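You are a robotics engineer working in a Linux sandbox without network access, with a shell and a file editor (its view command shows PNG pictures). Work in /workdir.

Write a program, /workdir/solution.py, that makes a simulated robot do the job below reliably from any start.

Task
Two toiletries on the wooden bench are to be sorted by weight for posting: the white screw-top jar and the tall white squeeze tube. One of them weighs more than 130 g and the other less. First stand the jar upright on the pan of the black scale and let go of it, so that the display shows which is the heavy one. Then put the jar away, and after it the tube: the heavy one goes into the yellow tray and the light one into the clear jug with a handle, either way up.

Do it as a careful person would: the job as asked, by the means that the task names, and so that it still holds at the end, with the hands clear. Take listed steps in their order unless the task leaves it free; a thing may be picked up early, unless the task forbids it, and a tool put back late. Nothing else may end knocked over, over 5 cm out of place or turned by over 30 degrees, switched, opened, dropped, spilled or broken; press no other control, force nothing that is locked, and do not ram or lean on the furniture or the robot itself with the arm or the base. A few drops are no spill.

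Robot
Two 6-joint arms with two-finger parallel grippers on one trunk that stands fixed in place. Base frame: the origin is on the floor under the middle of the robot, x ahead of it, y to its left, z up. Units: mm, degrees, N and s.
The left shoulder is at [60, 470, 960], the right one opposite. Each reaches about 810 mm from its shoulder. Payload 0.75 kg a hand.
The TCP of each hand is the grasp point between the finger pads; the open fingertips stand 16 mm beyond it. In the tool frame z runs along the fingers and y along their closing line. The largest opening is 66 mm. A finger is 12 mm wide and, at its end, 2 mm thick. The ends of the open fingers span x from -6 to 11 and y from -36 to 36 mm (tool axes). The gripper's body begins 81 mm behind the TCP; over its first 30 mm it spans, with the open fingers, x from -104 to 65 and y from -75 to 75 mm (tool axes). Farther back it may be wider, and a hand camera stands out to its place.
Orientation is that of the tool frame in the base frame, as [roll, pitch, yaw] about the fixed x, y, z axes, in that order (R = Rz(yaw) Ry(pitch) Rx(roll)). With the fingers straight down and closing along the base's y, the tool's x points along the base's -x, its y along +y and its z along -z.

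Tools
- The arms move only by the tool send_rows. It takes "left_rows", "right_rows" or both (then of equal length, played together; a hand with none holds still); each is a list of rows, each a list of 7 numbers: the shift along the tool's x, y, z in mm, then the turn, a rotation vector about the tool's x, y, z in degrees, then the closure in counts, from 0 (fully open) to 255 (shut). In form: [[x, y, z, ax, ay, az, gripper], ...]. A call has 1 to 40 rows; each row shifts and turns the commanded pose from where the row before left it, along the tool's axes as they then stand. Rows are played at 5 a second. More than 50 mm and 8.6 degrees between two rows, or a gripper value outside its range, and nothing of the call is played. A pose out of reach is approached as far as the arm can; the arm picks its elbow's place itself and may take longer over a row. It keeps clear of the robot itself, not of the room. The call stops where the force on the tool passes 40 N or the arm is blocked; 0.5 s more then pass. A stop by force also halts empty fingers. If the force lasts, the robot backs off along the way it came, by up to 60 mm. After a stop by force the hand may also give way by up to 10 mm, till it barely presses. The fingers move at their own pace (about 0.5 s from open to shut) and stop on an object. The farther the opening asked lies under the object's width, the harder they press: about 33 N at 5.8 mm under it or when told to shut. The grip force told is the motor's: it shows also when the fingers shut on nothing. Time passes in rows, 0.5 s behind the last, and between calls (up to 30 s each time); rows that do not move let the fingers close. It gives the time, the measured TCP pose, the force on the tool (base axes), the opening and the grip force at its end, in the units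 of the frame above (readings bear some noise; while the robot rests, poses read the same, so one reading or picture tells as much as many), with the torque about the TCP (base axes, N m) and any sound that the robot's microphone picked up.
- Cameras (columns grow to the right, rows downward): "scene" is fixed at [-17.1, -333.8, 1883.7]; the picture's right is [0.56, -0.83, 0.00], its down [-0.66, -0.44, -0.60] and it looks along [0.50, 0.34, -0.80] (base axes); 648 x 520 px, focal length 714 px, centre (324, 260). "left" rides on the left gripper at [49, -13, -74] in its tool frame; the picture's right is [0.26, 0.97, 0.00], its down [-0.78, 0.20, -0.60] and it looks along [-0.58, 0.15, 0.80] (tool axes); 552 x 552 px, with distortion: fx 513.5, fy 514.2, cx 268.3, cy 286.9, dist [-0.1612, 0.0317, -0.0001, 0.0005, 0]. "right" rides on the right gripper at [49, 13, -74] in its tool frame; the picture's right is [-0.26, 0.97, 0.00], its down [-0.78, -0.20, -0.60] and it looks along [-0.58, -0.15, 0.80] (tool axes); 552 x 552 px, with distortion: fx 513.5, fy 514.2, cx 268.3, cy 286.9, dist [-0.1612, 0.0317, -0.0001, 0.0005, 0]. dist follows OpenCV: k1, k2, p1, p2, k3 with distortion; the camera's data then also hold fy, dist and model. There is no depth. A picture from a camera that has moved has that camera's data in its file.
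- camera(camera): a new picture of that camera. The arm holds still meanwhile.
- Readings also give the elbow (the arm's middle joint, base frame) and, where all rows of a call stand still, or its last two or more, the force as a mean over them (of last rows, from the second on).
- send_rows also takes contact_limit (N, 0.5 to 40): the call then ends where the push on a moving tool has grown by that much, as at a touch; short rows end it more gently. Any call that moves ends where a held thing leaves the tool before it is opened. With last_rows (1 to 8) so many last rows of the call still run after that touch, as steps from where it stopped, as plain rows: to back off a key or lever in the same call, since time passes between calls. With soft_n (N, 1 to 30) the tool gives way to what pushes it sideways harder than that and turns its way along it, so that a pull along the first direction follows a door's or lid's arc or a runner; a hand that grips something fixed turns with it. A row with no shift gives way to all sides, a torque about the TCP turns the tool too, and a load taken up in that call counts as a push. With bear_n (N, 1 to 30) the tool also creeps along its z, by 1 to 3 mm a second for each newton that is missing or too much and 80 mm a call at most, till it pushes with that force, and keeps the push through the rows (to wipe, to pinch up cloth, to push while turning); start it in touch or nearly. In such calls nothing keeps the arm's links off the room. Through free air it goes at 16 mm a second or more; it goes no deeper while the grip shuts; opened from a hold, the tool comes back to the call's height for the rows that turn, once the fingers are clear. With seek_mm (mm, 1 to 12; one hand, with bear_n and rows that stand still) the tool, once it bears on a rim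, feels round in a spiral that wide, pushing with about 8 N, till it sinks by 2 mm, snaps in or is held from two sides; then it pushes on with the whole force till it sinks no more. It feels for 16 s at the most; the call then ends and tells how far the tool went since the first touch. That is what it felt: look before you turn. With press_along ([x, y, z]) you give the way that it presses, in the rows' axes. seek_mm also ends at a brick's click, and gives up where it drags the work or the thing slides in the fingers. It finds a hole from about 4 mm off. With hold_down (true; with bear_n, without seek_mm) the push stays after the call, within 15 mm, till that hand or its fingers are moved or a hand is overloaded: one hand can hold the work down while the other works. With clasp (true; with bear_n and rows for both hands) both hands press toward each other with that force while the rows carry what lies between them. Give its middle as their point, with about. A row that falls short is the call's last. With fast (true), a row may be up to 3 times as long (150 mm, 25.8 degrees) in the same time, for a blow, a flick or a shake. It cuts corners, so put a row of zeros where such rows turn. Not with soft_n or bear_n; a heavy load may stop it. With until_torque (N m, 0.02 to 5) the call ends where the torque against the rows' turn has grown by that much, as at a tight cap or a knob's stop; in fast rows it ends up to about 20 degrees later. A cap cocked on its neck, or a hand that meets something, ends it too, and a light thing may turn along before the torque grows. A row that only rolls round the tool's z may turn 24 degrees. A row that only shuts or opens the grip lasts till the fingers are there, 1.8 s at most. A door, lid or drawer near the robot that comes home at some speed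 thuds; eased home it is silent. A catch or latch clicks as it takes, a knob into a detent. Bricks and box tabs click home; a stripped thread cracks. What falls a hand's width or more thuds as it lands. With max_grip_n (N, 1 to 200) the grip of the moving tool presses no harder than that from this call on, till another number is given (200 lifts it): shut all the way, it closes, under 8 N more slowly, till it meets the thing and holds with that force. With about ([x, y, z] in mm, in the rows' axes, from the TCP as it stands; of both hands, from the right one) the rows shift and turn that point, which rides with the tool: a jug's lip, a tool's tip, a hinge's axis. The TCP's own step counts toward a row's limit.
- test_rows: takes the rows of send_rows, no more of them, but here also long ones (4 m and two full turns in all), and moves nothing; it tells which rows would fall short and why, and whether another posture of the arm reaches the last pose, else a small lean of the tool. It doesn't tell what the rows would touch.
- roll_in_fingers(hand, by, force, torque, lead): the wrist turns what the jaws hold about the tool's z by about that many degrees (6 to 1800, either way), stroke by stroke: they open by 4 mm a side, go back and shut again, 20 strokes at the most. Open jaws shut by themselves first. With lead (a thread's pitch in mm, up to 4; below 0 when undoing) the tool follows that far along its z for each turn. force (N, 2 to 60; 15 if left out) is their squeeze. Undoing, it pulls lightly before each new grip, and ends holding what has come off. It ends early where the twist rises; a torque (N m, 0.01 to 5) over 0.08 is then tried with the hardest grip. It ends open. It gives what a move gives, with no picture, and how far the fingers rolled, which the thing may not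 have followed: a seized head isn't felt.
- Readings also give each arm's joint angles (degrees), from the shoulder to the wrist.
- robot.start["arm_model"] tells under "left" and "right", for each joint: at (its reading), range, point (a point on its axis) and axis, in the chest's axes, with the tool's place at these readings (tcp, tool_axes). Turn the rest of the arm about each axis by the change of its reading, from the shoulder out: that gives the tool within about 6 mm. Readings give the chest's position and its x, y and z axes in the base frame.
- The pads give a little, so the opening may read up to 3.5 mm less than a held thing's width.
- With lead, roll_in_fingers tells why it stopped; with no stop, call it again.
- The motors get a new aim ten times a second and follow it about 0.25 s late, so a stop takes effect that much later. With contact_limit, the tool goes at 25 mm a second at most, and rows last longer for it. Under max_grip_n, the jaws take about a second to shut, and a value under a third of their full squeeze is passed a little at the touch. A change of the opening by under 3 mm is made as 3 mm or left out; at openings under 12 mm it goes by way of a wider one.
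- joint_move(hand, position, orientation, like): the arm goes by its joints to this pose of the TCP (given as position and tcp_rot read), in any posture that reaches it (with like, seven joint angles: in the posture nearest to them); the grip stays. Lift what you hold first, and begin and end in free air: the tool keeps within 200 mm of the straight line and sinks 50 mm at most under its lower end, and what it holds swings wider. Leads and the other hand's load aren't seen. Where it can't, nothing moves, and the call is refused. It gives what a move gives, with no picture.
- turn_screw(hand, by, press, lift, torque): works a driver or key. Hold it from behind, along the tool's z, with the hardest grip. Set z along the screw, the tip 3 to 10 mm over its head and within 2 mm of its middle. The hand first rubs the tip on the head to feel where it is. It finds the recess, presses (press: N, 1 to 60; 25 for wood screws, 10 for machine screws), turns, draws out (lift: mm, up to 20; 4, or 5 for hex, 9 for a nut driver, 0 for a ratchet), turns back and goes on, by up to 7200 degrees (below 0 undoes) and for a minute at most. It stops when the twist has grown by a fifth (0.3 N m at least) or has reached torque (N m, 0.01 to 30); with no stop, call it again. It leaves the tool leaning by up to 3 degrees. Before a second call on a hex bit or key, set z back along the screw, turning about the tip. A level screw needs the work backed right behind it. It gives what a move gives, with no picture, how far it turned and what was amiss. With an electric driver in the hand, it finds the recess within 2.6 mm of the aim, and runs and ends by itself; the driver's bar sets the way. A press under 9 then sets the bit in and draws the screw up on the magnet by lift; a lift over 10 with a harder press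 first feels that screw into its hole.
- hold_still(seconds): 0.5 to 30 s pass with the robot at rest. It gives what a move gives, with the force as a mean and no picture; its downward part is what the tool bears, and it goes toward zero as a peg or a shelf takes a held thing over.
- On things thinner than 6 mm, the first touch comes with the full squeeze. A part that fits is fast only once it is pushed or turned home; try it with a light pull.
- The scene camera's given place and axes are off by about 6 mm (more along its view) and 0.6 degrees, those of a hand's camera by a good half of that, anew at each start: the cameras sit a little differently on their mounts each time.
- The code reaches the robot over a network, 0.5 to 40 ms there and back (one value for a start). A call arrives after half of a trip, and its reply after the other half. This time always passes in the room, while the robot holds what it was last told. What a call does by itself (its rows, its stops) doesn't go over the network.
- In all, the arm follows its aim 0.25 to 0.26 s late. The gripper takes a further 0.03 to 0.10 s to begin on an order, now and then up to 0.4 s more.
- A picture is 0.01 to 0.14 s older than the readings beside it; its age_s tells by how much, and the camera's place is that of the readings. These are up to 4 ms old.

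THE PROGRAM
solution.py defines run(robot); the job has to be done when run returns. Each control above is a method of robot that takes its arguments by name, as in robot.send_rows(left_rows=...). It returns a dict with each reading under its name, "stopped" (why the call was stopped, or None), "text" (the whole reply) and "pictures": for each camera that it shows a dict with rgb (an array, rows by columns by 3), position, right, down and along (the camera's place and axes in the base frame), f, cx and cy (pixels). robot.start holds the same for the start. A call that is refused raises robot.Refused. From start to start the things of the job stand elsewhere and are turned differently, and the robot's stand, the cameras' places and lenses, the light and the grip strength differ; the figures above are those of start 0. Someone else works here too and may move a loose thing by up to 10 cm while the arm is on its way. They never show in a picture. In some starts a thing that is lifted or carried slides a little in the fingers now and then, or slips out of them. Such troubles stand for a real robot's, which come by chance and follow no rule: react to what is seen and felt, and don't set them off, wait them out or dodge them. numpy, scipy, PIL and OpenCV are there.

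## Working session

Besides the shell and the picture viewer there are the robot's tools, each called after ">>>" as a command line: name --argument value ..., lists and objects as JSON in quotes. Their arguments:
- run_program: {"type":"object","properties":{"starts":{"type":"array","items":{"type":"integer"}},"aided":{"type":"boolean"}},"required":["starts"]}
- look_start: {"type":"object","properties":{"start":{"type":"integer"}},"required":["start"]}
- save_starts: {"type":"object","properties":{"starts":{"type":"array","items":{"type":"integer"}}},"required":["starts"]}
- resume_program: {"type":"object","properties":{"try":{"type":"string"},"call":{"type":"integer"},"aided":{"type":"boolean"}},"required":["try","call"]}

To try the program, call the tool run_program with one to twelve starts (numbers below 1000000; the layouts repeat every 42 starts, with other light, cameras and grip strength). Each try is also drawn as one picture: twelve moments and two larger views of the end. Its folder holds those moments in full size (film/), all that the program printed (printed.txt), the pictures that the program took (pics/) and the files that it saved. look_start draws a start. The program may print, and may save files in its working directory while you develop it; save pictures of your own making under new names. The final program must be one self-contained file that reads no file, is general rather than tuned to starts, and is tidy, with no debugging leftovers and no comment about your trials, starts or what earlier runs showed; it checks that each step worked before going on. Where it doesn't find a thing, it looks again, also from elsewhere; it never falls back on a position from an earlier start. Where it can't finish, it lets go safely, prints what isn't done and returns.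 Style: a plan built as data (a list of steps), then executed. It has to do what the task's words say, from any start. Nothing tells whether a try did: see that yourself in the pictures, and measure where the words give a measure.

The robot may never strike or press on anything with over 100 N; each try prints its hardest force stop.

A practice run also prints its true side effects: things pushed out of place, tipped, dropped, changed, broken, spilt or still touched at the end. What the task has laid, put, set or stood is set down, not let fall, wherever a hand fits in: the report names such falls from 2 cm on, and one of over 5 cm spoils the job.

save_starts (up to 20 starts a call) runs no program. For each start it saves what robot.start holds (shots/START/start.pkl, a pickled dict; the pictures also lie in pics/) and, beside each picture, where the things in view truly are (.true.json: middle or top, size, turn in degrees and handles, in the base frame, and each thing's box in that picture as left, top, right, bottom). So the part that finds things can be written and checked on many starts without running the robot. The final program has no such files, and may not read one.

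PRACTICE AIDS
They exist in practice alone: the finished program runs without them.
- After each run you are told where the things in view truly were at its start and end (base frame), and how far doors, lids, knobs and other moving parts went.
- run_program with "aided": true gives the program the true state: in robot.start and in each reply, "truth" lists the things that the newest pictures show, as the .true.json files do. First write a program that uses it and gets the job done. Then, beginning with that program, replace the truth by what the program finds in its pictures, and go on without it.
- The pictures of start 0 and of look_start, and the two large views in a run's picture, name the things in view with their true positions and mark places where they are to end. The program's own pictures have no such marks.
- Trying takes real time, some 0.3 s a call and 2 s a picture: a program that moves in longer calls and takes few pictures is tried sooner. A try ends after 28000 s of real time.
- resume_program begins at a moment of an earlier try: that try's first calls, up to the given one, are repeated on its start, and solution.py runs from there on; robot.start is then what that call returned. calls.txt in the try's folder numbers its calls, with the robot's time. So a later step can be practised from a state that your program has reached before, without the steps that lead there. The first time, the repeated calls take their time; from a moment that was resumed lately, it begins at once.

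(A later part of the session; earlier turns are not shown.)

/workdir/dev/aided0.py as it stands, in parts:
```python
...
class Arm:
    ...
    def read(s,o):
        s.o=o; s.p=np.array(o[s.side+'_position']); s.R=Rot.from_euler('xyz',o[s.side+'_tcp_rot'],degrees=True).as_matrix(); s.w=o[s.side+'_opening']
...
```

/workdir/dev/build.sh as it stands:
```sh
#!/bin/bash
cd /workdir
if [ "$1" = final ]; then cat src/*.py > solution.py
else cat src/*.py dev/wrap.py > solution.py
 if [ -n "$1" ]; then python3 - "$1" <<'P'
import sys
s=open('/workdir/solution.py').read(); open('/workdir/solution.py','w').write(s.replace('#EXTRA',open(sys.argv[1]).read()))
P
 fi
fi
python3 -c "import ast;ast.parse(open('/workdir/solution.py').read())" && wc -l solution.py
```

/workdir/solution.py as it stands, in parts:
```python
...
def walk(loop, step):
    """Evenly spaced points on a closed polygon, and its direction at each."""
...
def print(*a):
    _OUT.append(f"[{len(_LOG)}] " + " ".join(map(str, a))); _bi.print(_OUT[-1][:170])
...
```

>>> run_program --starts '[120,126,130]'

```text
start 120: the program ran to its end; ended at 464 s after 323 calls; force stops 0; side effects: none; picture: runs/037_start120/film.png
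truly, at the start (base frame, mm): vitamin jar middle [410.0, -100.0, 951.0], turned 90.0 degrees; dosing scale pan top [598.0, -30.0, 918.0], turned -90.0 degrees; pocket finds tray inside top [520.0, -230.0, 904.0], turned -180.0 degrees; hand cream tube middle [400.0, 40.0, 990.0], turned 90.0 degrees; measuring jug middle [520.0, 148.0, 963.0], turned 90.0 degrees; coin middle [340.0, 470.0, 901.0], turned 90.0 degrees; door key middle [340.0, 410.0, 901.0], turned 130.0 degrees; coat button middle [340.0, 540.0, 902.0], turned 90.0 degrees; vitamin jar lid middle [410.0, -100.0, 998.0], turned 90.0 degrees; dosing scale tare button middle [494.0, -85.0, 919.0], slid to -0.0 (shut 0.0, open 2.0); pocket finds tray middle [520.0, -230.0, 920.0], turned -180.0 degrees; toothbrush middle [564.0, 682.0, 906.0], turned -158.0 degrees; sorting bench right drawer middle [499.0, 387.0, 781.0], slid to 0.0 (shut 0.0, open 336.0)
truly, at the end (base frame, mm): vitamin jar middle [519.0, 166.0, 955.0], turned 66.0 degrees; dosing scale pan top [598.0, -30.0, 918.0], turned -90.0 degrees; pocket finds tray inside top [520.0, -230.0, 904.0], turned 180.0 degrees; hand cream tube middle [521.0, -229.0, 994.0], turned 31.0 degrees; measuring jug middle [519.0, 149.0, 963.0], turned 91.0 degrees; coin middle [340.0, 470.0, 901.0], turned 90.0 degrees; door key middle [340.0, 410.0, 901.0], turned 130.0 degrees
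truly, parts that move: dosing scale tare button slides from 0 (shut) to 2 (open) mm: -0 at the start, -0 to -0 on the way, -0 at the end; sorting bench right drawer slides from 0 (shut) to 336 (open) mm: 0 at the start, 0 to 0 on the way, 0 at the end; sorting bench far right drawer slides from 0 (shut) to 336 (open) mm: 0 at the start, 0 to 0 on the way, 0 at the end; travel soap case lid turns from 0 (shut) to 120 (open) degrees: -0 at the start, -0 to -0 on the way, -0 at the end; hand vacuum power button slides from 0 (shut) to 2 (open) mm: -0 at the start, -0 to -0 on the way, -0 at the end; ultraviolet steriliser start button slides from 0 (shut) to 3 (open) mm: -0 at the start, -0 to -0 on the way, -0 at the end; mending chest elastic drawer slides from 0 (shut) to 125 (open) mm: 0 at the start, 0 to 0 on the way, 0 at the end; mending chest ribbon drawer slides from 0 (shut) to 125 (open) mm: 0 at the start, 0 to 0 on the way, 0 at the end
[43] The scale shows 101 g with the jar.
[68] Setback at 'read the jar's weight': the jar slid in the fingers
[77] The scale shows 101 g with the jar.
[112] The scale shows 0 g without it.
[137] Setback at 'read the jar's weight': the jar slid in the fingers
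[180] The scale shows 101 g with the jar.
[230] Setback at 'put the jar away': the left arm stopped in row 4 (left hand): the held thing left the tool; the commanded pose is now the measured one
[323] Done: the tube is in the tray, the jar is in the jug

start 126: the program ran to its end; ended at 302 s after 221 calls; force stops 0; side effects: none; picture: runs/037_start126/film.png
truly, at the start (base frame, mm): vitamin jar middle [410.0, -150.0, 951.0], turned 90.0 degrees; dosing scale pan top [598.0, -80.0, 918.0], turned -90.0 degrees; pocket finds tray inside top [520.0, -280.0, 904.0], turned -180.0 degrees; hand cream tube middle [400.0, -10.0, 990.0], turned 90.0 degrees; measuring jug middle [520.0, 98.0, 963.0], turned 90.0 degrees; coat button middle [340.0, 490.0, 902.0], turned 90.0 degrees; coin middle [340.0, 420.0, 901.0], turned 90.0 degrees; door key middle [340.0, 360.0, 901.0], turned 130.0 degrees; vitamin jar lid middle [410.0, -150.0, 998.0], turned 90.0 degrees; pocket finds tray middle [520.0, -280.0, 920.0], turned -180.0 degrees; toothbrush middle [564.0, 632.0, 906.0], turned -158.0 degrees; clothes peg middle [328.0, 799.0, 905.0], turned 101.0 degrees; clothes peg jaw middle [338.0, 799.0, 905.0], turned to -0.0 degrees (shut 0.0, open 20.0); hot towel cabinet power button middle [637.0, 640.0, 927.0], slid to -0.0 (shut 0.0, open 3.0); sorting bench right drawer middle [499.0, 337.0, 781.0], slid to 0.0 (shut 0.0, open 336.0)
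truly, at the end (base frame, mm): vitamin jar middle [519.0, 121.0, 955.0], turned 154.0 degrees; dosing scale pan top [598.0, -80.0, 918.0], turned -90.0 degrees; pocket finds tray inside top [520.0, -280.0, 904.0], turned -180.0 degrees; hand cream tube middle [521.0, -277.0, 994.0], turned 22.0 degrees; measuring jug middle [517.0, 102.0, 963.0], turned 94.0 degrees; clothes peg middle [328.0, 799.0, 905.0], turned 101.0 degrees; clothes peg jaw middle [338.0, 799.0, 905.0], turned to -0.0 degrees (shut 0.0, open 20.0); clothes peg middle [328.0, 899.0, 905.0], turned 95.0 degrees; clothes peg jaw middle [338.0, 899.0, 905.0], turned to -0.0 degrees (shut 0.0, open 20.0); coat button middle [340.0, 490.0, 902.0], turned 90.0 degrees; coin middle [340.0, 420.0, 901.0], turned 90.0 degrees; lint roller middle [400.0, 920.0, 926.0], turned 100.0 degrees; clothes peg jaw middle [338.0, 999.0, 905.0], turned to -0.0 degrees (shut 0.0, open 20.0)
truly, parts that move: clothes peg jaw turns from 0 (shut) to 20 (open) degrees: -0 at the start, -0 to -0 on the way, -0 at the end; hot towel cabinet power button slides from 0 (shut) to 3 (open) mm: -0 at the start, -0 to -0 on the way, -0 at the end; sorting bench right drawer slides from 0 (shut) to 336 (open) mm: 0 at the start, 0 to 0 on the way, 0 at the end; clothes peg jaw turns from 0 (shut) to 20 (open) degrees: -0 at the start, -0 to -0 on the way, -0 at the end; clothes peg jaw turns from 0 (shut) to 20 (open) degrees: -0 at the start, -0 to -0 on the way, -0 at the end; clothes peg jaw turns from 0 (shut) to 20 (open) degrees: -0 at the start, -0 to -0 on the way, -0 at the end; dosing scale tare button slides from 0 (shut) to 2 (open) mm: -0 at the start, -0 to -0 on the way, -0 at the end; sorting bench far right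 drawer slides from 0 (shut) to 336 (open) mm: 0 at the start, 0 to 0 on the way, 0 at the end
[39] The scale shows 101 g with the jar.
[79] The scale shows 0 g without it.
[115] The scale shows 101 g with the jar.
[221] Done: the tube is in the tray, the jar is in the jug

start 130: the program ran to its end; ended at 314 s after 208 calls; force stops 2, the hardest at 40 N; side effects: none; picture: runs/037_start130/film.png
truly, at the start (base frame, mm): vitamin jar middle [410.0, -50.0, 951.0], turned 90.0 degrees; dosing scale pan top [598.0, 20.0, 918.0], turned -90.0 degrees; pocket finds tray inside top [520.0, -180.0, 904.0], turned -180.0 degrees; hand cream tube middle [400.0, 90.0, 990.0], turned 90.0 degrees; measuring jug middle [520.0, 198.0, 963.0], turned 90.0 degrees; door key middle [340.0, 460.0, 901.0], turned 130.0 degrees; coin middle [340.0, 520.0, 901.0], turned 90.0 degrees; coat button middle [340.0, 590.0, 902.0], turned 90.0 degrees; sorting bench right drawer middle [499.0, 437.0, 781.0], slid to 0.0 (shut 0.0, open 336.0); pocket finds tray middle [520.0, -180.0, 920.0], turned -180.0 degrees; ultraviolet steriliser start button middle [662.0, 390.0, 918.0], slid to -0.0 (shut 0.0, open 3.0); toothbrush middle [564.0, 732.0, 906.0], turned -158.0 degrees
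truly, at the end (base frame, mm): vitamin jar middle [518.0, 219.0, 955.0], turned 104.0 degrees; dosing scale pan top [598.0, 20.0, 918.0], turned -90.0 degrees; pocket finds tray inside top [520.0, -180.0, 904.0], turned -180.0 degrees; hand cream tube middle [519.0, -181.0, 994.0], turned 42.0 degrees; measuring jug middle [518.0, 201.0, 963.0], turned 91.0 degrees; coat button middle [340.0, 590.0, 902.0], turned 90.0 degrees; coin middle [340.0, 520.0, 901.0], turned 90.0 degrees; clothes peg jaw middle [338.0, 899.0, 905.0], turned to -0.0 degrees (shut 0.0, open 20.0); door key middle [340.0, 460.0, 901.0], turned 130.0 degrees; clothes peg jaw middle [338.0, 999.0, 905.0], turned to -0.0 degrees (shut 0.0, open 20.0)
truly, parts that move: sorting bench right drawer slides from 0 (shut) to 336 (open) mm: 0 at the start, 0 to 0 on the way, 0 at the end; ultraviolet steriliser start button slides from 0 (shut) to 3 (open) mm: -0 at the start, -0 to -0 on the way, -0 at the end; clothes peg jaw turns from 0 (shut) to 20 (open) degrees: -0 at the start, -0 to -0 on the way, -0 at the end; clothes peg jaw turns from 0 (shut) to 20 (open) degrees: -0 at the start, -0 to -0 on the way, -0 at the end; dosing scale tare button slides from 0 (shut) to 2 (open) mm: -0 at the start, -0 to -0 on the way, -0 at the end; sorting bench far right drawer slides from 0 (shut) to 336 (open) mm: 0 at the start, 0 to 0 on the way, 0 at the end; travel soap case lid turns from 0 (shut) to 120 (open) degrees: -0 at the start, -0 to -0 on the way, -0 at the end; clothes peg jaw turns from 0 (shut) to 20 (open) degrees: -0 at the start, -0 to -0 on the way, -0 at the end
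[43] The scale shows 101 g with the jar.
[85] The scale shows 0 g without it.
[126] The scale shows 101 g with the jar.
[144] Setback at 'put the jar away': the left arm stopped in row 3 (left hand): the force on the tool passed its limit at 40 N (the readings are from after the stop); the
[145] Setback at 'put the jar away': the left arm stopped in row 4 (left hand): the force on the tool passed its limit at 40 N (the readings are from after the stop); the
[208] Done: the tube is in the tray, the jar is in the jug
```

```bash
cd /workdir/dev; python rl.py 037_start130 b 128 160 | cut -c1-150; cat ../src/50_arm.py
```

```text
128 scene  
129 l choose_hand/inspect/travel/follow 24 t215 [ 462  169 1088] F24 w66.0 
130 scene  
131 left [ 461.  170. 1087.] 
132 l put/pick/travel/follow 11 t219 [ 525   54 1092] F10 w66.0 
133 scene  
134 left [ 521.   53. 1089.] 
135 l put/pick/go_straight/follow 5 t221 [ 544   31 1049] F31 w66.0 
136 l put/pick/go_straight/follow 1 t222 [ 549   30 1055] F18 w66.0 
137 l put/pick/go_straight/follow 1 t223 [ 549   32 1063] F35 w66.0 
138 l put/pick/go_straight/follow 1 t224 [ 550   34 1060] F5 w66.0 
139 left [ 548.   35. 1059.] 
140 l put/pick/go_straight/follow 6 t226 [ 579   15 1016] F37 w66.0 
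141 l put/pick/go_straight/follow 1 t226 [ 580   13 1021] F39 w66.0 
142 left [ 579.   14. 1020.] 
143 l pick/grip_and_lift/grip/set_opening 2 t228 [ 580   13 1020] F36 w41.0 
144 l pick/grip_and_lift/go_straight/follow 5 t229 [ 578   18 1031] F18 w41.0 stopped in row 3 (left hand): the force on the tool passed its limit at 
145 l go_straight/follow 6 t230 [ 576   19 1043] F14 w41.0 stopped in row 4 (left hand): the force on the tool passed its limit at 40 N (the readings 
146 l go_straight/follow 6 t232 [ 563   34 1080] F37 w41.0 
147 scene  
148 left [ 562.   33. 1079.] 
149 l put/set_down/travel/follow 25 t240 [ 522  224 1154] F27 w41.0 
150 l put/set_down/go_straight/follow 1 t240 [ 524  224 1160] F26 w41.0 
151 scene  
152 left [ 525.  229. 1160.] 
153 l put/set_down/go_straight/follow 8 t243 [ 525  223 1103] F19 w41.0 
154 l put/set_down/go_straight/follow 1 t244 [ 524  221 1098] F18 w41.0 
155 scene  
156 left [ 523.  220. 1098.] 
157 l put/set_down/go_straight/follow 8 t247 [ 522  219 1030] F7 w41.0 
158 scene  
159 left [ 519.  222. 1029.] 
160 l put/set_down/go_straight/follow 4 t250 [ 527  220 1022] F19 w41.0 
# ---------------------------------------------------------------- the arms

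UPPER_ARM, FOREARM, WRIST = 305.9, 300.0, 199.8
# Waist, shoulder, elbow, forearm roll, wrist bend, hand roll. The elbow stays bent,
# since near full stretch the joints' friction reads as a large force on the tool.
JOINT_RANGES = np.array([(-120, -60, 29, -135, 9, -165), (120, 78, 135, 135, 121, 165)])
EASY_STRETCH, FULL_STRETCH = 560, 582
PARK_JOINTS = np.array([65, -8, 80, 0, 108, 0])
# Offsets: of each joint from its reading, then of the scene camera's frame from the base's.
OFFSET_VARIANCE = np.diag(np.array([1.3, 0.8, 0.8, 2.8, 2.3, 1.8, 12, 12, 1.5]) ** 2)
LOOK_SPREADS = np.array([3, 3, 2, 0.5, 0.5, 0.5])


def facing(heading, tilt):
    """Tool axes with the fingers tilted from straight down toward a heading."""
    return rotation((0, 0, heading)) @ rotation((0, 180 - tilt, 0))


def joint_lag(joints, forward, loaded):
    """How far each joint rests from its command, after turning forward or back."""
    shoulder, forearm, hand = np.radians(np.cumsum(joints[[1, 2, 4]]))
    elbow_lever = FOREARM * np.sin(forearm) + WRIST * np.sin(hand)
    levers = np.array([0, UPPER_ARM * np.sin(shoulder) + elbow_lever, elbow_lever, 0, 0, 0]) / 500
    lag = np.where(forward, (-0.22, -0.15, -0.5, -0.4, -0.2, -0.4), (0.22, 0, 0.65, 0.4, 0.5, 0.4))
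    lag[1] += 0 if forward[1] else 2.3 * levers[1]
    return lag + 0.25 * levers * loaded


class Arm:
    """One arm. `hand` is where the tool truly is: its reading, set right by the camera.

    The pictures teach it the offsets; `slack` is what these leave over at the last look.
    """

    def __init__(self, robot, side):
        self.robot, self.side = robot, side
        self.shoulder = SHOULDERS[side]
        self.park_joints = PARK_JOINTS * (np.sign(self.shoulder[1]), 1, 1, 1, 1, 1)
        self.offsets, self.variance, self.slack = np.zeros(9), OFFSET_VARIANCE, np.eye(4)
        self.closure, self.cargo, self.in_hand, self.pad_give = 0, None, None, 0
        self.forward = np.ones(6, bool)
        self.learned_lag = np.zeros((2, 6))
        self.take_readings(robot.start)
        self.command = self.reading
        view = View(robot.start["pictures"][side])
        self.given_mount = inverse(self.reading) @ view.camera
        self.mount = self.fit_mount(view)

    def take_readings(self, reply):
        turn = Rotation.from_euler("xyz", reply[f"{self.side}_tcp_rot"], degrees=True)
        self.reading = pose(reply[f"{self.side}_position"], turn.as_matrix())
        self.opening = reply[f"{self.side}_opening"]

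    def fit_mount(self, view):
        """The camera's place on the hand, from where the fingers show in its picture."""
        def mount(x):
            return self.given_mount @ pose(x[:3], x[3:])
        term = Term(view, fingers(self.opening, False), lambda x: inverse(mount(x)), view.free)
        return mount(fit([term], (3, 3, 3, 0.35, 0.35, 0.35), (40, 30, 20, 12, 8, 5, 3)))

    def solve(self, tools):
        """Joint angles at which the motors read a pose, or each pose of a stack."""
        x, y, z = np.moveaxis(tools[..., :3, 3] - WRIST * tools[..., :3, 2] - self.shoulder, -1, 0)
        cosine = (x * x + y * y + z * z - UPPER_ARM ** 2 - FOREARM ** 2) / (2 * UPPER_ARM * FOREARM)
        waist, elbow = np.arctan2(y, x), np.arccos(np.clip(cosine, -1, 1))
        shoulder = np.arctan2(np.hypot(x, y), z) - np.arctan2(
            FOREARM * np.sin(elbow), UPPER_ARM + FOREARM * np.cos(elbow))
        forearm = Rotation.from_euler("ZY", np.stack([waist, shoulder + elbow], -1)).as_matrix()
        wrist = np.swapaxes(forearm, -1, -2) @ tools[..., :3, :3]
        return np.degrees(np.stack([
            waist, shoulder, elbow, np.arctan2(wrist[..., 1, 2], wrist[..., 0, 2]),
            np.arccos(np.clip(wrist[..., 2, 2], -1, 1)),
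            np.arctan2(wrist[..., 2, 1], -wrist[..., 2, 0])], -1))

    def links(self, joints):
        """The elbow, the wrist and the tool's pose as the motors would read them."""
        upper = rotation((0, 0, joints[0])) @ rotation((0, joints[1], 0))
        lower = upper @ rotation((0, joints[2], 0))
        tool = lower @ Rotation.from_euler("ZYZ", joints[3:], degrees=True).as_matrix()
        elbow = self.shoulder + UPPER_ARM * upper[:, 2]
        wrist = elbow + FOREARM * lower[:, 2]
        return elbow, wrist, pose(wrist + WRIST * tool[:, 2], tool)

    @property
    def joints(self):
        return self.solve(self.reading)

    def modelled(self, joints, offsets):
        return pose(offsets[6:]) @ self.links(joints + offsets[:6])[2]

    def hand_at(self, joints):
        return self.modelled(joints, self.offsets) @ self.slack

    @property
    def hand(self):
        return self.hand_at(self.joints)

    def joints_for(self, hands):
        """Joint readings at which the hand is at a pose, or at each pose of a stack."""
        tools = pose(-self.offsets[6:]) @ np.asarray(hands) @ inverse(self.slack)
        return self.solve(tools) - self.offsets[:6]

    def slopes(self):
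        """How the hand's pose changes with each offset."""
        here = self.modelled(self.joints, self.offsets)
        return np.column_stack([difference(here, self.modelled(self.joints, self.offsets + step)) / 0.1
                                for step in 0.1 * np.eye(len(self.offsets))])

    def doubt(self):
        """By how much the hand may be shifted and turned from where it is thought to be."""
        slopes = self.slopes()
        return np.sqrt(np.diag(slopes @ self.variance @ slopes.T) + LOOK_SPREADS ** 2)

    def learn(self, hand):
        """Update the offsets from the pose that a picture shows, as a Kalman filter does."""
        slopes = self.slopes()
        gain = self.variance @ slopes.T @ np.linalg.inv(
            slopes @ self.variance @ slopes.T + np.diag(LOOK_SPREADS ** 2))
        self.offsets = self.offsets + gain @ difference(self.modelled(self.joints, self.offsets), hand)
        self.variance = self.variance - gain @ slopes @ self.variance + 0.003 * OFFSET_VARIANCE
        self.slack = inverse(self.modelled(self.joints, self.offsets)) @ hand

    def forearms(self, hands):
        """Points along the forearm for each pose of a stack."""
        waist, shoulder = np.radians(self.joints_for(hands)[:, :2]).T
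        upward = np.c_[np.sin(shoulder) * np.cos(waist), np.sin(shoulder) * np.sin(waist),
                       np.cos(shoulder)]
        elbows = self.shoulder + self.offsets[6:] + UPPER_ARM * upward
        return np.linspace(elbows, hands[:, :3, 3] - WRIST * hands[:, :3, 2], 12, axis=1)

    def strain(self, hands):
        """A cost for each pose that grows toward the joints' limits and is infinite beyond."""
        joints = self.joints_for(hands)
        cost = ((np.maximum(50 - joints[..., 2], 0) / 6) ** 2
                + (np.maximum(22 - joints[..., 4], 0) / 10) ** 2
                + (joints[..., 3] / 90) ** 2 + (joints[..., 5] / 90) ** 2)
        is_within = ((joints > JOINT_RANGES[0]) & (joints < JOINT_RANGES[1])).all(-1)
        return np.where(is_within, cost, np.inf)

    def heading_to(self, point):
        return np.degrees(np.arctan2(point[1] - self.shoulder[1], point[0] - self.shoulder[0]))

    def lifted(self, hand, height):
        """The pose raised, and drawn in as far as needed to stay in easy reach."""
        wrist = self.links(self.joints_for(hand))[1] - self.shoulder
        stretch, radius = np.clip(np.linalg.norm(wrist), EASY_STRETCH, FULL_STRETCH), np.hypot(*wrist[:2])
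        allowed = np.sqrt(max(stretch ** 2 - (wrist[2] + height) ** 2, 0))
        return nudged(hand, (*(wrist[:2] * min(allowed / radius - 1, 0)), height))

    def within_limits(self, hand):
        """The pose, changed as far as the joints' limits demand."""
        return self.hand_at(np.clip(self.joints_for(hand), JOINT_RANGES[0] + 1, JOINT_RANGES[1] - 1))

    def swing(self, start, end, step):
        """Poses from one to the other, with each joint turning one way only."""
        first, last = self.joints_for(start), self.joints_for(end)
        count = int(max(distance(start, end), 4 * np.abs(last - first).max()) / step) + 1
        return [self.hand_at(joints) for joints in np.linspace(first, last, count + 1)[1:]]

    def rows_to(self, goal):
        """The rows that take the commanded pose to the goal; they must be sent next."""
        rows = []
        for command in between(self.command, goal, 45, 8):
            step = inverse(self.command) @ command
            rows.append([*step[:3, 3].tolist(), *rotation_vector(step).tolist(), self.closure])
            self.command = command
        return rows

    def send(self, rows):
        for first in range(0, len(rows), 40):
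            reply = self.robot.send_rows(**{f"{self.side}_rows": rows[first:first + 40]})
            self.take_readings(reply)
            if reply["stopped"]:
                self.command = self.reading
                raise Setback(f"the {self.side} arm {reply['stopped']}")

    def follow(self, hands, learn=True):
        """Move through the poses, commanding each joint ahead by its lag."""
        rows = []
        start = turning_points = self.joints
        for joints in self.joints_for(hands):
            advance = np.where(self.forward, 1, -1) * (joints - turning_points)
            self.forward = self.forward ^ (advance < -0.3)
            turning_points = np.where((advance > 0) | (advance < -0.3), joints, turning_points)
            lag = joint_lag(joints, self.forward, self.cargo is not None)
            lag += self.learned_lag[self.forward.astype(int), range(6)]
            rows += self.rows_to(self.links(joints - lag)[2])
        self.send(rows)
        if learn:
            error = (self.joints - joints) * (np.abs(turning_points - start) > 0.1)
            self.learned_lag[self.forward.astype(int), range(6)] += 0.9 * error
            self.learned_lag = np.clip(self.learned_lag, -1.5, 1.5)

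    def go_straight(self, goal, step, tolerance=None):
        """Move along a line; with a tolerance, make up for what is still missing."""
        self.follow(between(self.hand, goal, step, 3))
        for _ in range(3):
            if tolerance is None or miss(self.hand, goal) < tolerance:
                break
            self.follow([goal])

    def sink_onto(self, goal):
        """Go down in small steps and tell whether what the hand holds is borne near the goal's height.

        The hand then stays behind its command. Friction does the same for a few steps,
        so it takes a longer stall to count where the hand is still too high.
        """
        commands, above = [self.command] * 2, self.hand[2, 3] - goal[2, 3]
        for height in np.arange(above - 4, -32, -4):
            self.follow([raised(goal, height)], learn=False)
            before, above = above, self.hand[2, 3] - goal[2, 3]
            if before - above < 1.5 and above - height > (8 if above < 4 else 24):
                self.send(self.rows_to(commands[-2]))
                return True
            commands.append(self.command)
        return False

    def set_opening(self, opening):
        self.closure = round(255 * (1 - opening / FULL_OPENING))
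        self.send([[0] * 6 + [self.closure]] * 2)

    def hide_in(self, scene, free, margin, with_cargo=True):
        """Blank the arm out of the scene picture's free pixels."""
        elbow, wrist, _ = self.links(self.joints + self.offsets[:6])
        links = Shape([rod(self.shoulder, elbow, 60), rod(elbow, wrist, ARM_RADIUS)])
        scene.cover(free, links, pose(self.offsets[6:]), margin)
        scene.cover(free, PALM, self.hand, margin)
        scene.cover(free, fingers(round(self.opening)), self.hand, margin)
        if self.cargo and with_cargo:
            scene.cover(free, KINDS[self.cargo].shape, self.hand @ self.in_hand, margin)
```

```bash
cd /workdir; dev/build.sh final; awk 'length>110{print FILENAME": "FNR": "length}' solution.py; grep -n -i "truth\|open(\|pickle\|start [0-9]\|trial\|debug\|todo\|imwrite\|earlier run" solution.py; python - <<'E'
import ast,re,collections
s=open('/workdir/solution.py').read(); t=ast.parse(s)
names=[n.name for n in ast.walk(t) if isinstance(n,(ast.FunctionDef,ast.ClassDef))]
for n in t.body:
    if isinstance(n,ast.Assign):
        for x in n.targets: names+= [y.id for y in ast.walk(x) if isinstance(y,ast.Name)]
    if isinstance(n,(ast.Import,ast.ImportFrom)): names+=[(a.asname or a.name) for a in n.names]
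print([n for n in names if len(re.findall(r'\b'+re.escape(n)+r'\b',s))<2])
E
python -m pyflakes solution.py 2>&1 | head; cat src/45_display.py src/60_plan.py
```

```text
1935 solution.py
['run']
python3.13: No module named pyflakes
# ---------------------------------------------------------------- the scale's display

LETTERING = {"012345": """
...+###++.. ....+##+... ...+####+.. ...+###++.. ......+##+. ..#######+.
..+######+. ..+####+... ..#######+. .+#######+. .....+###+. .+########.
.+###++##+. .+#####+... .+##+++###. .###+++###. ....+####+. .+##+......
.+##+..+##. .+#++##+... .+##...+##+ .##+...###. ....#####+. .+##+......
.###...+##+ ....+##+... .......+##+ .......+##. ...+##+##+. .+##+......
.###...+##+ ....+##+... ......+###. ......+##+. ..+##++##+. .+######+..
.###...+##+ ....+##+... ......###+. ....+###+.. ..##+.+##+. .+########.
.###...+##+ ....+##+... ....+###+.. ....####+.. .+##..+##+. .+##+++###+
.###...+##+ ....+##+... ...+###+... .....++###. +##+..+##+. .......+##+
.###...+##+ ....+##+... ..+###+.... .......+##+ +###++####+ .......+###
.###...+##+ ....+##+... ..###+..... ++++...+##+ +########## .+++...+###
.+##+..###. ....+##+... .+##+...... +###+..+##+ .++++++##++ .###+..+##+
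..#######+. .++#######+ +#########+ .+########. ......+##+. .+########.
..+#####+.. .+######### +#########+ ..#######+. ......+##+. ..+######+.
....++++... ..+++++++++ .+++++++++. ...+++++... .......++.. ...+++++...
""", "6789g": """
...+####+.. .+########+ ...+####+.. ...+###+... ...........
..+######+. .#########+ .+#######+. .+#######+. ...........
.+###++###. .++++++###+ .+##+.+###+ .+##+++##+. ...........
.+##+..+++. .......##+. .###...+##+ .###...+##. ...++++.+++
.###....... ......+##.. .###+..+##+ +##+...+##+ .+########+
.##+++#++.. .....+##+.. .+##+++###. +##+...+##+ .+###++###+
+########+. .....###... ..+######.. .###+..###+ +###...+##+
+####++###+ ....+##+... ..+######+. .+########+ +##+...+##+
+###...+##+ ....###.... .+##+..+##+ ..+#######+ +##+...+##+
+###...+##+ ...+##+.... +###...+##+ ...+++.+##+ +##+...+##+
.###...+##+ ...+##+.... +##+...+##+ .......+##+ +##+...+##+
.+##+..+##+ ...###+.... .###...+##+ .+##+.+###. +###+..###+
.+########. ...###..... .+###++###+ .+#######+. .+########+
..+######+. ..+###..... ..+######+. ..+#####+.. ..+####+##+
....++++... ...+++..... ...+++++... ...++++.... ...+++.+##+
........... ........... ........... ........... .+++...+##+
........... ........... ........... ........... .+##+++###+
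........... ........... ........... ........... ..#######+.
........... ........... ........... ........... ...++++++..
"""}
# Sizes on the display are in pixels, two to the mm.
DISPLAY_WINDOW, DISPLAY_BORDER, DISPLAY_SLACK, WIDEST_TEXT = (49, 121), 5, 22, 102.5
DISPLAY_GRAMS = np.arange(-400, 600)


def glyph(letter):
    """Ink of one letter of the display."""
    letters = next(key for key in LETTERING if letter in key)
    rows = [row.split()[letters.index(letter)] for row in LETTERING[letters].strip().splitlines()]
    ink = np.zeros((19, 11), np.float32)
    ink[:len(rows)] = [[".+#".index(mark) / 2 for mark in row] for row in rows]
    return cv2.resize(ink, None, fx=2, fy=2)


@lru_cache(maxsize=None)
def display_faces():
    """The display's ink for each weight, with the dark border of its window.

    The border tells where the number begins, so that no digit can go missing unnoticed.
    """
    glyphs = {letter: glyph(letter) for letter in "0123456789g"}
    glyphs[" "], glyphs["-"] = np.zeros((2, 38, 12), np.float32)
    glyphs["-"][16:21, 1:11] = 1
    height, width = DISPLAY_WINDOW
    faces = []
    for grams in DISPLAY_GRAMS:
        text = np.hstack([glyphs[letter] for letter in f"{grams} g"])
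        wide = min(1.1, WIDEST_TEXT / text.shape[1])
        tall = wide / 1.025
        placing = np.array([[wide, 0, (width - wide * text.shape[1]) / 2],
                            [0, tall, (height - tall * text.shape[0]) / 2]])
        window = cv2.warpAffine(text, placing, (width, height))
        faces.append(np.pad(window, DISPLAY_BORDER, constant_values=1))
    return faces


def standardised(images):
    """The images as unit vectors, less their slow changes of brightness."""
    rows = np.array([(image - cv2.blur(image, (31, 31))).ravel() for image in images])
    rows -= rows.mean(1, keepdims=True)
    return rows / (np.linalg.norm(rows, axis=1, keepdims=True) + 1e-6)


def read_display(view, scale, free, limit):
    """The grams shown, or None unless it is clear on which side of the limit they are."""
    height, width = display_faces()[0].shape
    down, right = np.mgrid[:height + 2 * DISPLAY_SLACK, :width + 2 * DISPLAY_SLACK] / 2
    face = np.dstack([DISPLAY_X + down.mean() - down, right.mean() - right,
                      np.full(down.shape, KINDS["scale"].floor)])
    pixels = view.project(apply(inverse(view.camera) @ scale, face))
    dark = -sample(view.rgb.mean(2), pixels)
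    blur_x, blur_y = (0.8 / np.linalg.norm(np.diff(pixels, axis=axis), axis=2).mean() for axis in (1, 0))
    faces = [cv2.GaussianBlur(ink, (0, 0), blur_x, sigmaY=blur_y) for ink in display_faces()]
    known = standardised(faces)
    corners = list(product(range(0, 2 * DISPLAY_SLACK + 1, 2), repeat=2))
    matches = known @ standardised(dark[y:y + height, x:x + width] for x, y in corners).T
    rough, corner = np.unravel_index(matches.argmax(), matches.shape)
    try:
        warp = cv2.findTransformECC(faces[rough], dark, np.float32(np.c_[np.eye(2), corners[corner]]))[1]
    except cv2.error:
        return None
    aligned, unhidden = (cv2.warpAffine(image, warp, (width, height), borderMode=cv2.BORDER_REPLICATE,
                                        flags=cv2.INTER_LINEAR | cv2.WARP_INVERSE_MAP)
                         for image in (dark, sample(free, pixels)))
    matches = known @ standardised([aligned])[0]
    best = matches.argmax()
    rivals = (DISPLAY_GRAMS > limit) != (DISPLAY_GRAMS[best] > limit)
    # 1 if the picture differs from a rival just as the best match does, 0 if it is halfway.
    lead = (matches[best] - matches[rivals]) / (1 - known[rivals] @ known[best])
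    is_whole = unhidden.mean() > 0.97 and np.abs(np.diag(warp) - 1).max() < 0.1
    is_clear = is_whole and matches[best] > 0.87 and (lead > 0.55).all()
    return int(DISPLAY_GRAMS[best]) if is_clear else None


# ---------------------------------------------------------------- choosing poses and routes

APPROACH = 95
ROUTE_ROOM, SLIDE_ROOM = 24, 16
SPINS = np.array([pose(turn=(0, 0, spin)) for spin in range(0, 360, 10)])
ANY_SIDE = tuple(range(0, 360, 15))
FLAT_SIDES = (0, 180, 10, -10, 170, 190, 20, -20, 160, 200)


@dataclass(eq=False)
class Hold:
    """A way to hold a thing: how high on it the fingertips reach, and from which sides.

    Both count from `end`, the frame in which the thing is to rest when it is set down.
    """
    tips: float
    sides: tuple
    cost: float
    width: float
    shallow: float = 0
    end: np.ndarray = field(default_factory=pose)
    tilts: range = range(15, 90, 5)


def lying_hold(name, along, tips, cost, width, roll=0):
    """A hold across a fallen thing, so far from its middle and rolled about it, that leaves it lying."""
    end = pose(turn=(0, 0, roll)) @ inverse(KINDS[name].lying) @ pose((along, 0, 0))
    return Hold(tips, FLAT_SIDES, cost, width, end=end, tilts=range(-20, 70, 8))


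HOLDS = {
    "jar": (Hold(52, ANY_SIDE, 0, 50), Hold(61, ANY_SIDE, 0.7, 50), Hold(86, ANY_SIDE, 2, 45),
            Hold(93, ANY_SIDE, 4, 45), Hold(52, ANY_SIDE, 3, 50, shallow=8)),
    "tube": (Hold(100, FLAT_SIDES, 0, 17), Hold(126, FLAT_SIDES, 0.3, 12),
             Hold(136, FLAT_SIDES, 1, 10), Hold(146, FLAT_SIDES, 2.5, 8),
             Hold(35, ANY_SIDE, 5, 30, shallow=8), Hold(85, ANY_SIDE, 5, 34, shallow=11),
             Hold(108, ANY_SIDE, 6, 36, shallow=12),
             Hold(128, ANY_SIDE, 5, 30, shallow=8, end=KINDS["tube"].upended),
             Hold(144, ANY_SIDE, 5, 30, shallow=8, end=KINDS["tube"].upended)),
}
LYING_HOLDS = {
    "jar": [*(lying_hold("jar", along, 14, abs(along) / 10, 50) for along in (0, -20, -38, 42)),
            *(lying_hold("jar", along, 21, 10, 50, roll)
              for along, roll in product((0, -25), (0, -25, 25, -42, 42)))],
    "tube": [lying_hold("tube", along, 6, abs(along + 20) / 15, 33) for along in (-20, -50, 10)],
}


@dataclass
class Landing:
    """Where a thing can be set down: spots, costs by spot and spin, and the upright way down."""
    spots: np.ndarray
    costs: np.ndarray
    run_in: float
    holds: dict = field(default_factory=lambda: HOLDS)


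@dataclass
class Grasp:
    arm: Arm
    hold: Hold
    hand: np.ndarray
    on_thing: np.ndarray
    cost: float


class Space:
    """The free room among the things on the bench."""

    def __init__(self, bench, without=None):
        self.bench, self.without = bench, without

    def gap(self, points):
        return np.minimum(self.bench.gaps(points, self.without), points[..., 2] - BENCH_Z).min(-1)

    def room(self, arm, hands, opening, cargo=None):
        """For each pose, the least spare distance around the arm, the fingers and the cargo."""
        hands = np.reshape(hands, (-1, 4, 4))
        gaps = [self.gap(arm.forearms(hands)) - ARM_RADIUS + 10,
                self.gap(apply(hands, PALM.skin)) - 6,
                self.gap(apply(hands, fingers(round(opening)).skin))]
        if cargo is not None:
            gaps.append(self.gap(apply(hands, cargo)))
        return np.min(gaps, axis=0)

    def cheapest(self, arm, hands, costs, opening, backs, bound):
        """Index and total of the pose whose cost and lack of room add up to the least.

        The room is taken between the fingers, and with the hand drawn back by each of `backs`.
        """
        pinched = BETWEEN_FINGERS * (1, opening / FULL_OPENING, 1)
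        best, order = None, np.argsort(costs)
        for first in range(0, len(order), 12):
            batch = order[first:first + 12]
            batch = batch[costs[batch] < bound]
            if not len(batch):
                break
            behind = [self.room(arm, hands[batch] @ pose((0, 0, -back)), opening) for back in backs]
            room = np.min([self.room(arm, hands[batch], opening, pinched), *behind], axis=0)
            totals = costs[batch] + 10 * np.maximum(1 - room / ROUTE_ROOM, 0) ** 2
            totals[room < 2] = np.inf
            if totals.min() < bound:
                best, bound = batch[totals.argmin()], totals.min()
        return best, np.inf if best is None else bound

    def route(self, arm, goal, step, cargo=None):
        """The lowest way to the goal that keeps clear of things: up, across and down."""
        start = arm.hand
        ends = list(zip((start, goal), self.room(arm, (start, goal), arm.opening, cargo)))
        heights = start[2, 3], goal[2, 3]
        levels = [max(heights) + rise for rise in (0, 10, 20, 32, 45, 60, 80, 110, 150, 200)]
        best, least_lack = None, np.inf
        for level in [None] + levels:
            corners = [start, goal]
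            if level:
                corners[1:1] = [arm.within_limits(arm.lifted(end, level - end[2, 3]))
                                for end in corners if level > end[2, 3] + 1]
            if not np.isfinite(arm.strain(corners[1:])).all():
                continue
            legs = list(zip(corners, corners[1:]))
            checks = [hand for leg in legs for hand in arm.swing(*leg, 12)]
            rooms = self.room(arm, checks, arm.opening, cargo)
            wanted = [min(ROUTE_ROOM, *(room - 2 + 0.3 * distance(hand, end) for end, room in ends))
                      for hand in checks]
            lack = max(np.max(wanted - rooms), 0)
            if lack < least_lack and rooms.min() > min(6, ends[0][1] - 2, ends[1][1] - 2):
                best = [hand for leg in legs for hand in (*arm.swing(*leg, step), leg[1])]
                least_lack = lack
            if least_lack == 0:
                break
        if best is None:
            raise Setback(f"the {arm.side} arm finds no free way")
        return best


def reaches(spots):
    """Level distance of each spot from each shoulder."""
    return np.array([np.linalg.norm((spots - at)[..., :2], axis=-1) for at in SHOULDERS.values()])


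def landing(bench, holder):
    """The spots on the scale's pan, in the tray or in the jug."""
    kind = KINDS[holder]
    if holder == "scale":
        offsets = np.array(list(product(range(-36, 37, 12), range(-36, 37, 12), (0,))))
        leeway = (26, 26, 1)
    elif holder == "tray":
        offsets = np.array(list(product(range(-40, 41, 20), (-12, 0, 12), (0,))))
        leeway = (30, 15, 1)
    else:
        # The fingers may not fit into the jug's mouth all the way down.
        offsets = np.outer((0, 5, 9, 13, 17, 22), (0, 0, 1))
        leeway = (1, 1, 4)
    centre = (PAN_X if holder == "scale" else 0, 0, kind.floor)
    spots = apply(bench.frames[holder], offsets + centre)
    costs = ((offsets / leeway) ** 2).sum(1)
    if holder == "scale":
        # Either hand may have to fetch the thing from there.
        costs += ((np.maximum(reaches(spots) - 710, 0) / 25) ** 2).sum(0)
    return Landing(spots, costs[:, None] - costs.min(), kind.height - kind.floor + 22)


def stopover(bench, name, arm):
    """Bare spots among the things on which to stand one, handy for that arm."""
    places = np.array([frame[:2, 3] for frame in bench.first_frames.values()])
    spots = grid(places.min(0) + (0, -60), places.max(0) + (0, 60), 25)
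    spots = np.c_[spots, np.full(len(spots), BENCH_Z)]
    covered = np.any([bench.over(other, spots[:, :2]) for other in bench.frames], axis=0)
    is_fallen = name in bench.frames and is_lying(bench.frames[name])
    gaps = np.min([bench.gaps(spots + (0, 0, z), name if is_fallen else None) for z in (20, 60, 100)], axis=0)
    costs = ((np.linalg.norm(spots - arm.shoulder, axis=1) - 500) / 90) ** 2 + ((70 - gaps) / 10) ** 2
    for other in HOLDS.keys() & bench.frames.keys() - {name}:
        apart = np.linalg.norm((spots - bench.middle(other))[:, :2], axis=1)
        costs += (np.maximum(190 - apart, 0) / 20) ** 2
    is_bare = ~covered & (gaps > 45)
    return Landing(spots[is_bare], costs[is_bare, None], 25)


def layover(bench, name, arm):
    """Bare spots and spins in which to lay a fallen thing so that this arm can stand it up."""
    bare, space = stopover(bench, name, arm), Space(bench, without=name)
    rests = np.array([pose(spot) @ SPINS for spot in bare.spots]).reshape(-1, 4, 4)
    outline = apply(raised(KINDS[name].lying, 25), KINDS[name].shape.skin[::40])
    costs = np.full(len(rests), np.inf)
    for tilt in (-20, -45):
        grasp = pose((0, 0, 40), facing(0, tilt))
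        strain = np.max([arm.strain(rests @ pose(turn=(0, 0, error)) @ grasp) for error in (-12, 12)], axis=0)
        easy = np.flatnonzero(strain < np.minimum(costs, 12))
        easy = easy[space.room(arm, rests[easy] @ grasp, FULL_OPENING, apply(inverse(grasp), outline)) > 15]
        costs[easy] = strain[easy]
    return Landing(bare.spots, bare.costs + costs.reshape(-1, len(SPINS)), 25, LYING_HOLDS)


def choose_placing(space, arm, in_hand, opening, goal, bound):
    """The hand's pose that sets a held thing down on one of the spots, and the cost of it."""
    costs = goal.costs + np.zeros(len(SPINS))
    spots, spins = np.nonzero(costs < bound)
    if not len(spots):
        return None, np.inf
    hands = SPINS[spins] @ inverse(in_hand)
    hands[:, :3, 3] += goal.spots[spots]
    costs = costs[spots, spins] + (arm.strain(hands) + arm.strain(pose((0, 0, goal.run_in)) @ hands)) / 2
    index, cost = space.cheapest(arm, hands, costs, opening + 6, (45,), bound)
    return None if index is None else hands[index], cost


def grasps(arm, name, frame, holds):
    """For each hold and tilt, the costs and poses of taking the thing from each side."""
    for hold, tilt in ((hold, tilt) for hold in holds for tilt in hold.tilts):
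        at = (0, 0, hold.tips + 16 * np.cos(np.radians(tilt)))
        on_thing = np.array([hold.end @ pose(at, facing(side, tilt)) for side in hold.sides])
        on_thing = on_thing @ pose((0, 0, -hold.shallow))
        # A hand that leans sideways keeps its lower finger close to the thing.
        on_thing[:, :3, 3] += 8 * (frame @ on_thing)[:, 2:3, 1] * on_thing[:, :3, 1]
        hands = frame @ on_thing
        costs = arm.strain(hands) + arm.strain(hands @ pose((0, 0, -APPROACH))) / 2
        costs += hold.cost + ((tilt - 40) / 30) ** 2 + (hands[:, 2, 1] / 0.15) ** 2
        if hold.sides is FLAT_SIDES:
            costs += (np.sin(np.radians(hold.sides)) / 0.3) ** 2
        if np.isfinite(costs).any() and KINDS[name].shape.gaps(apply(on_thing[0], PALM.skin)).min() > 14:
            yield costs, hold, hands, on_thing


def choose_grasp(bench, arms, name, goal, bound):
    """The cheapest grasp from which the same hand can also set the thing down at the goal."""
    space = Space(bench, without=name)
    options = [(arm, *option) for arm in arms
               for option in grasps(arm, name, bench.frames[name], goal.holds[name])]
    best = None
    for arm, costs, hold, hands, on_thing in sorted(options, key=lambda option: option[1].min()):
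        index, cost = space.cheapest(arm, hands, costs, FULL_OPENING, (APPROACH, APPROACH / 2), bound)
        if index is None:
            continue
        in_hand = inverse(on_thing[index]) @ hold.end
        placing, more = choose_placing(space, arm, in_hand, hold.width, goal, bound - cost)
        if placing is None:
            continue
        # It costs extra if the hand has to climb over something on the way.
        way = arm.swing(*(arm.lifted(end, goal.run_in + 20) for end in (hands[index], placing)), 25)
        cost += more + 8 * (space.room(arm, way, hold.width).min() < 8)
        if cost < bound:
            best, bound = Grasp(arm, hold, hands[index], on_thing[index], cost), cost
    return best


def vantages(bench, arm, name, point, best_range):
    """Poses from which the hand's camera has a clear view of a point of a thing, the handiest first."""
    def is_clear(hand):
        sight = np.linspace((hand @ arm.mount)[:3, 3], point, 30)
        return Space(bench).room(arm, hand, FULL_OPENING)[0] > 34 and bench.gaps(sight, name).min() > 22

    options = []
    for farther, tilt, aside in product((0, 50, 110, 190), (-10, 0, 10, 20, 30), (0, -22, 22, -45, 45)):
        axes = pose(turn=facing(arm.heading_to(point) + aside, tilt))
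        back = apply(axes @ arm.mount, (0, 0, best_range + farther))
        hand = nudged(axes, point - back)
        cost = arm.strain(hand) + farther / 40 + ((tilt - 8) / 14) ** 2 + (aside / 35) ** 2
        options.append((float(cost), hand))
    options.sort(key=lambda option: option[0])
    return (hand for cost, hand in options if np.isfinite(cost) and is_clear(hand))
```

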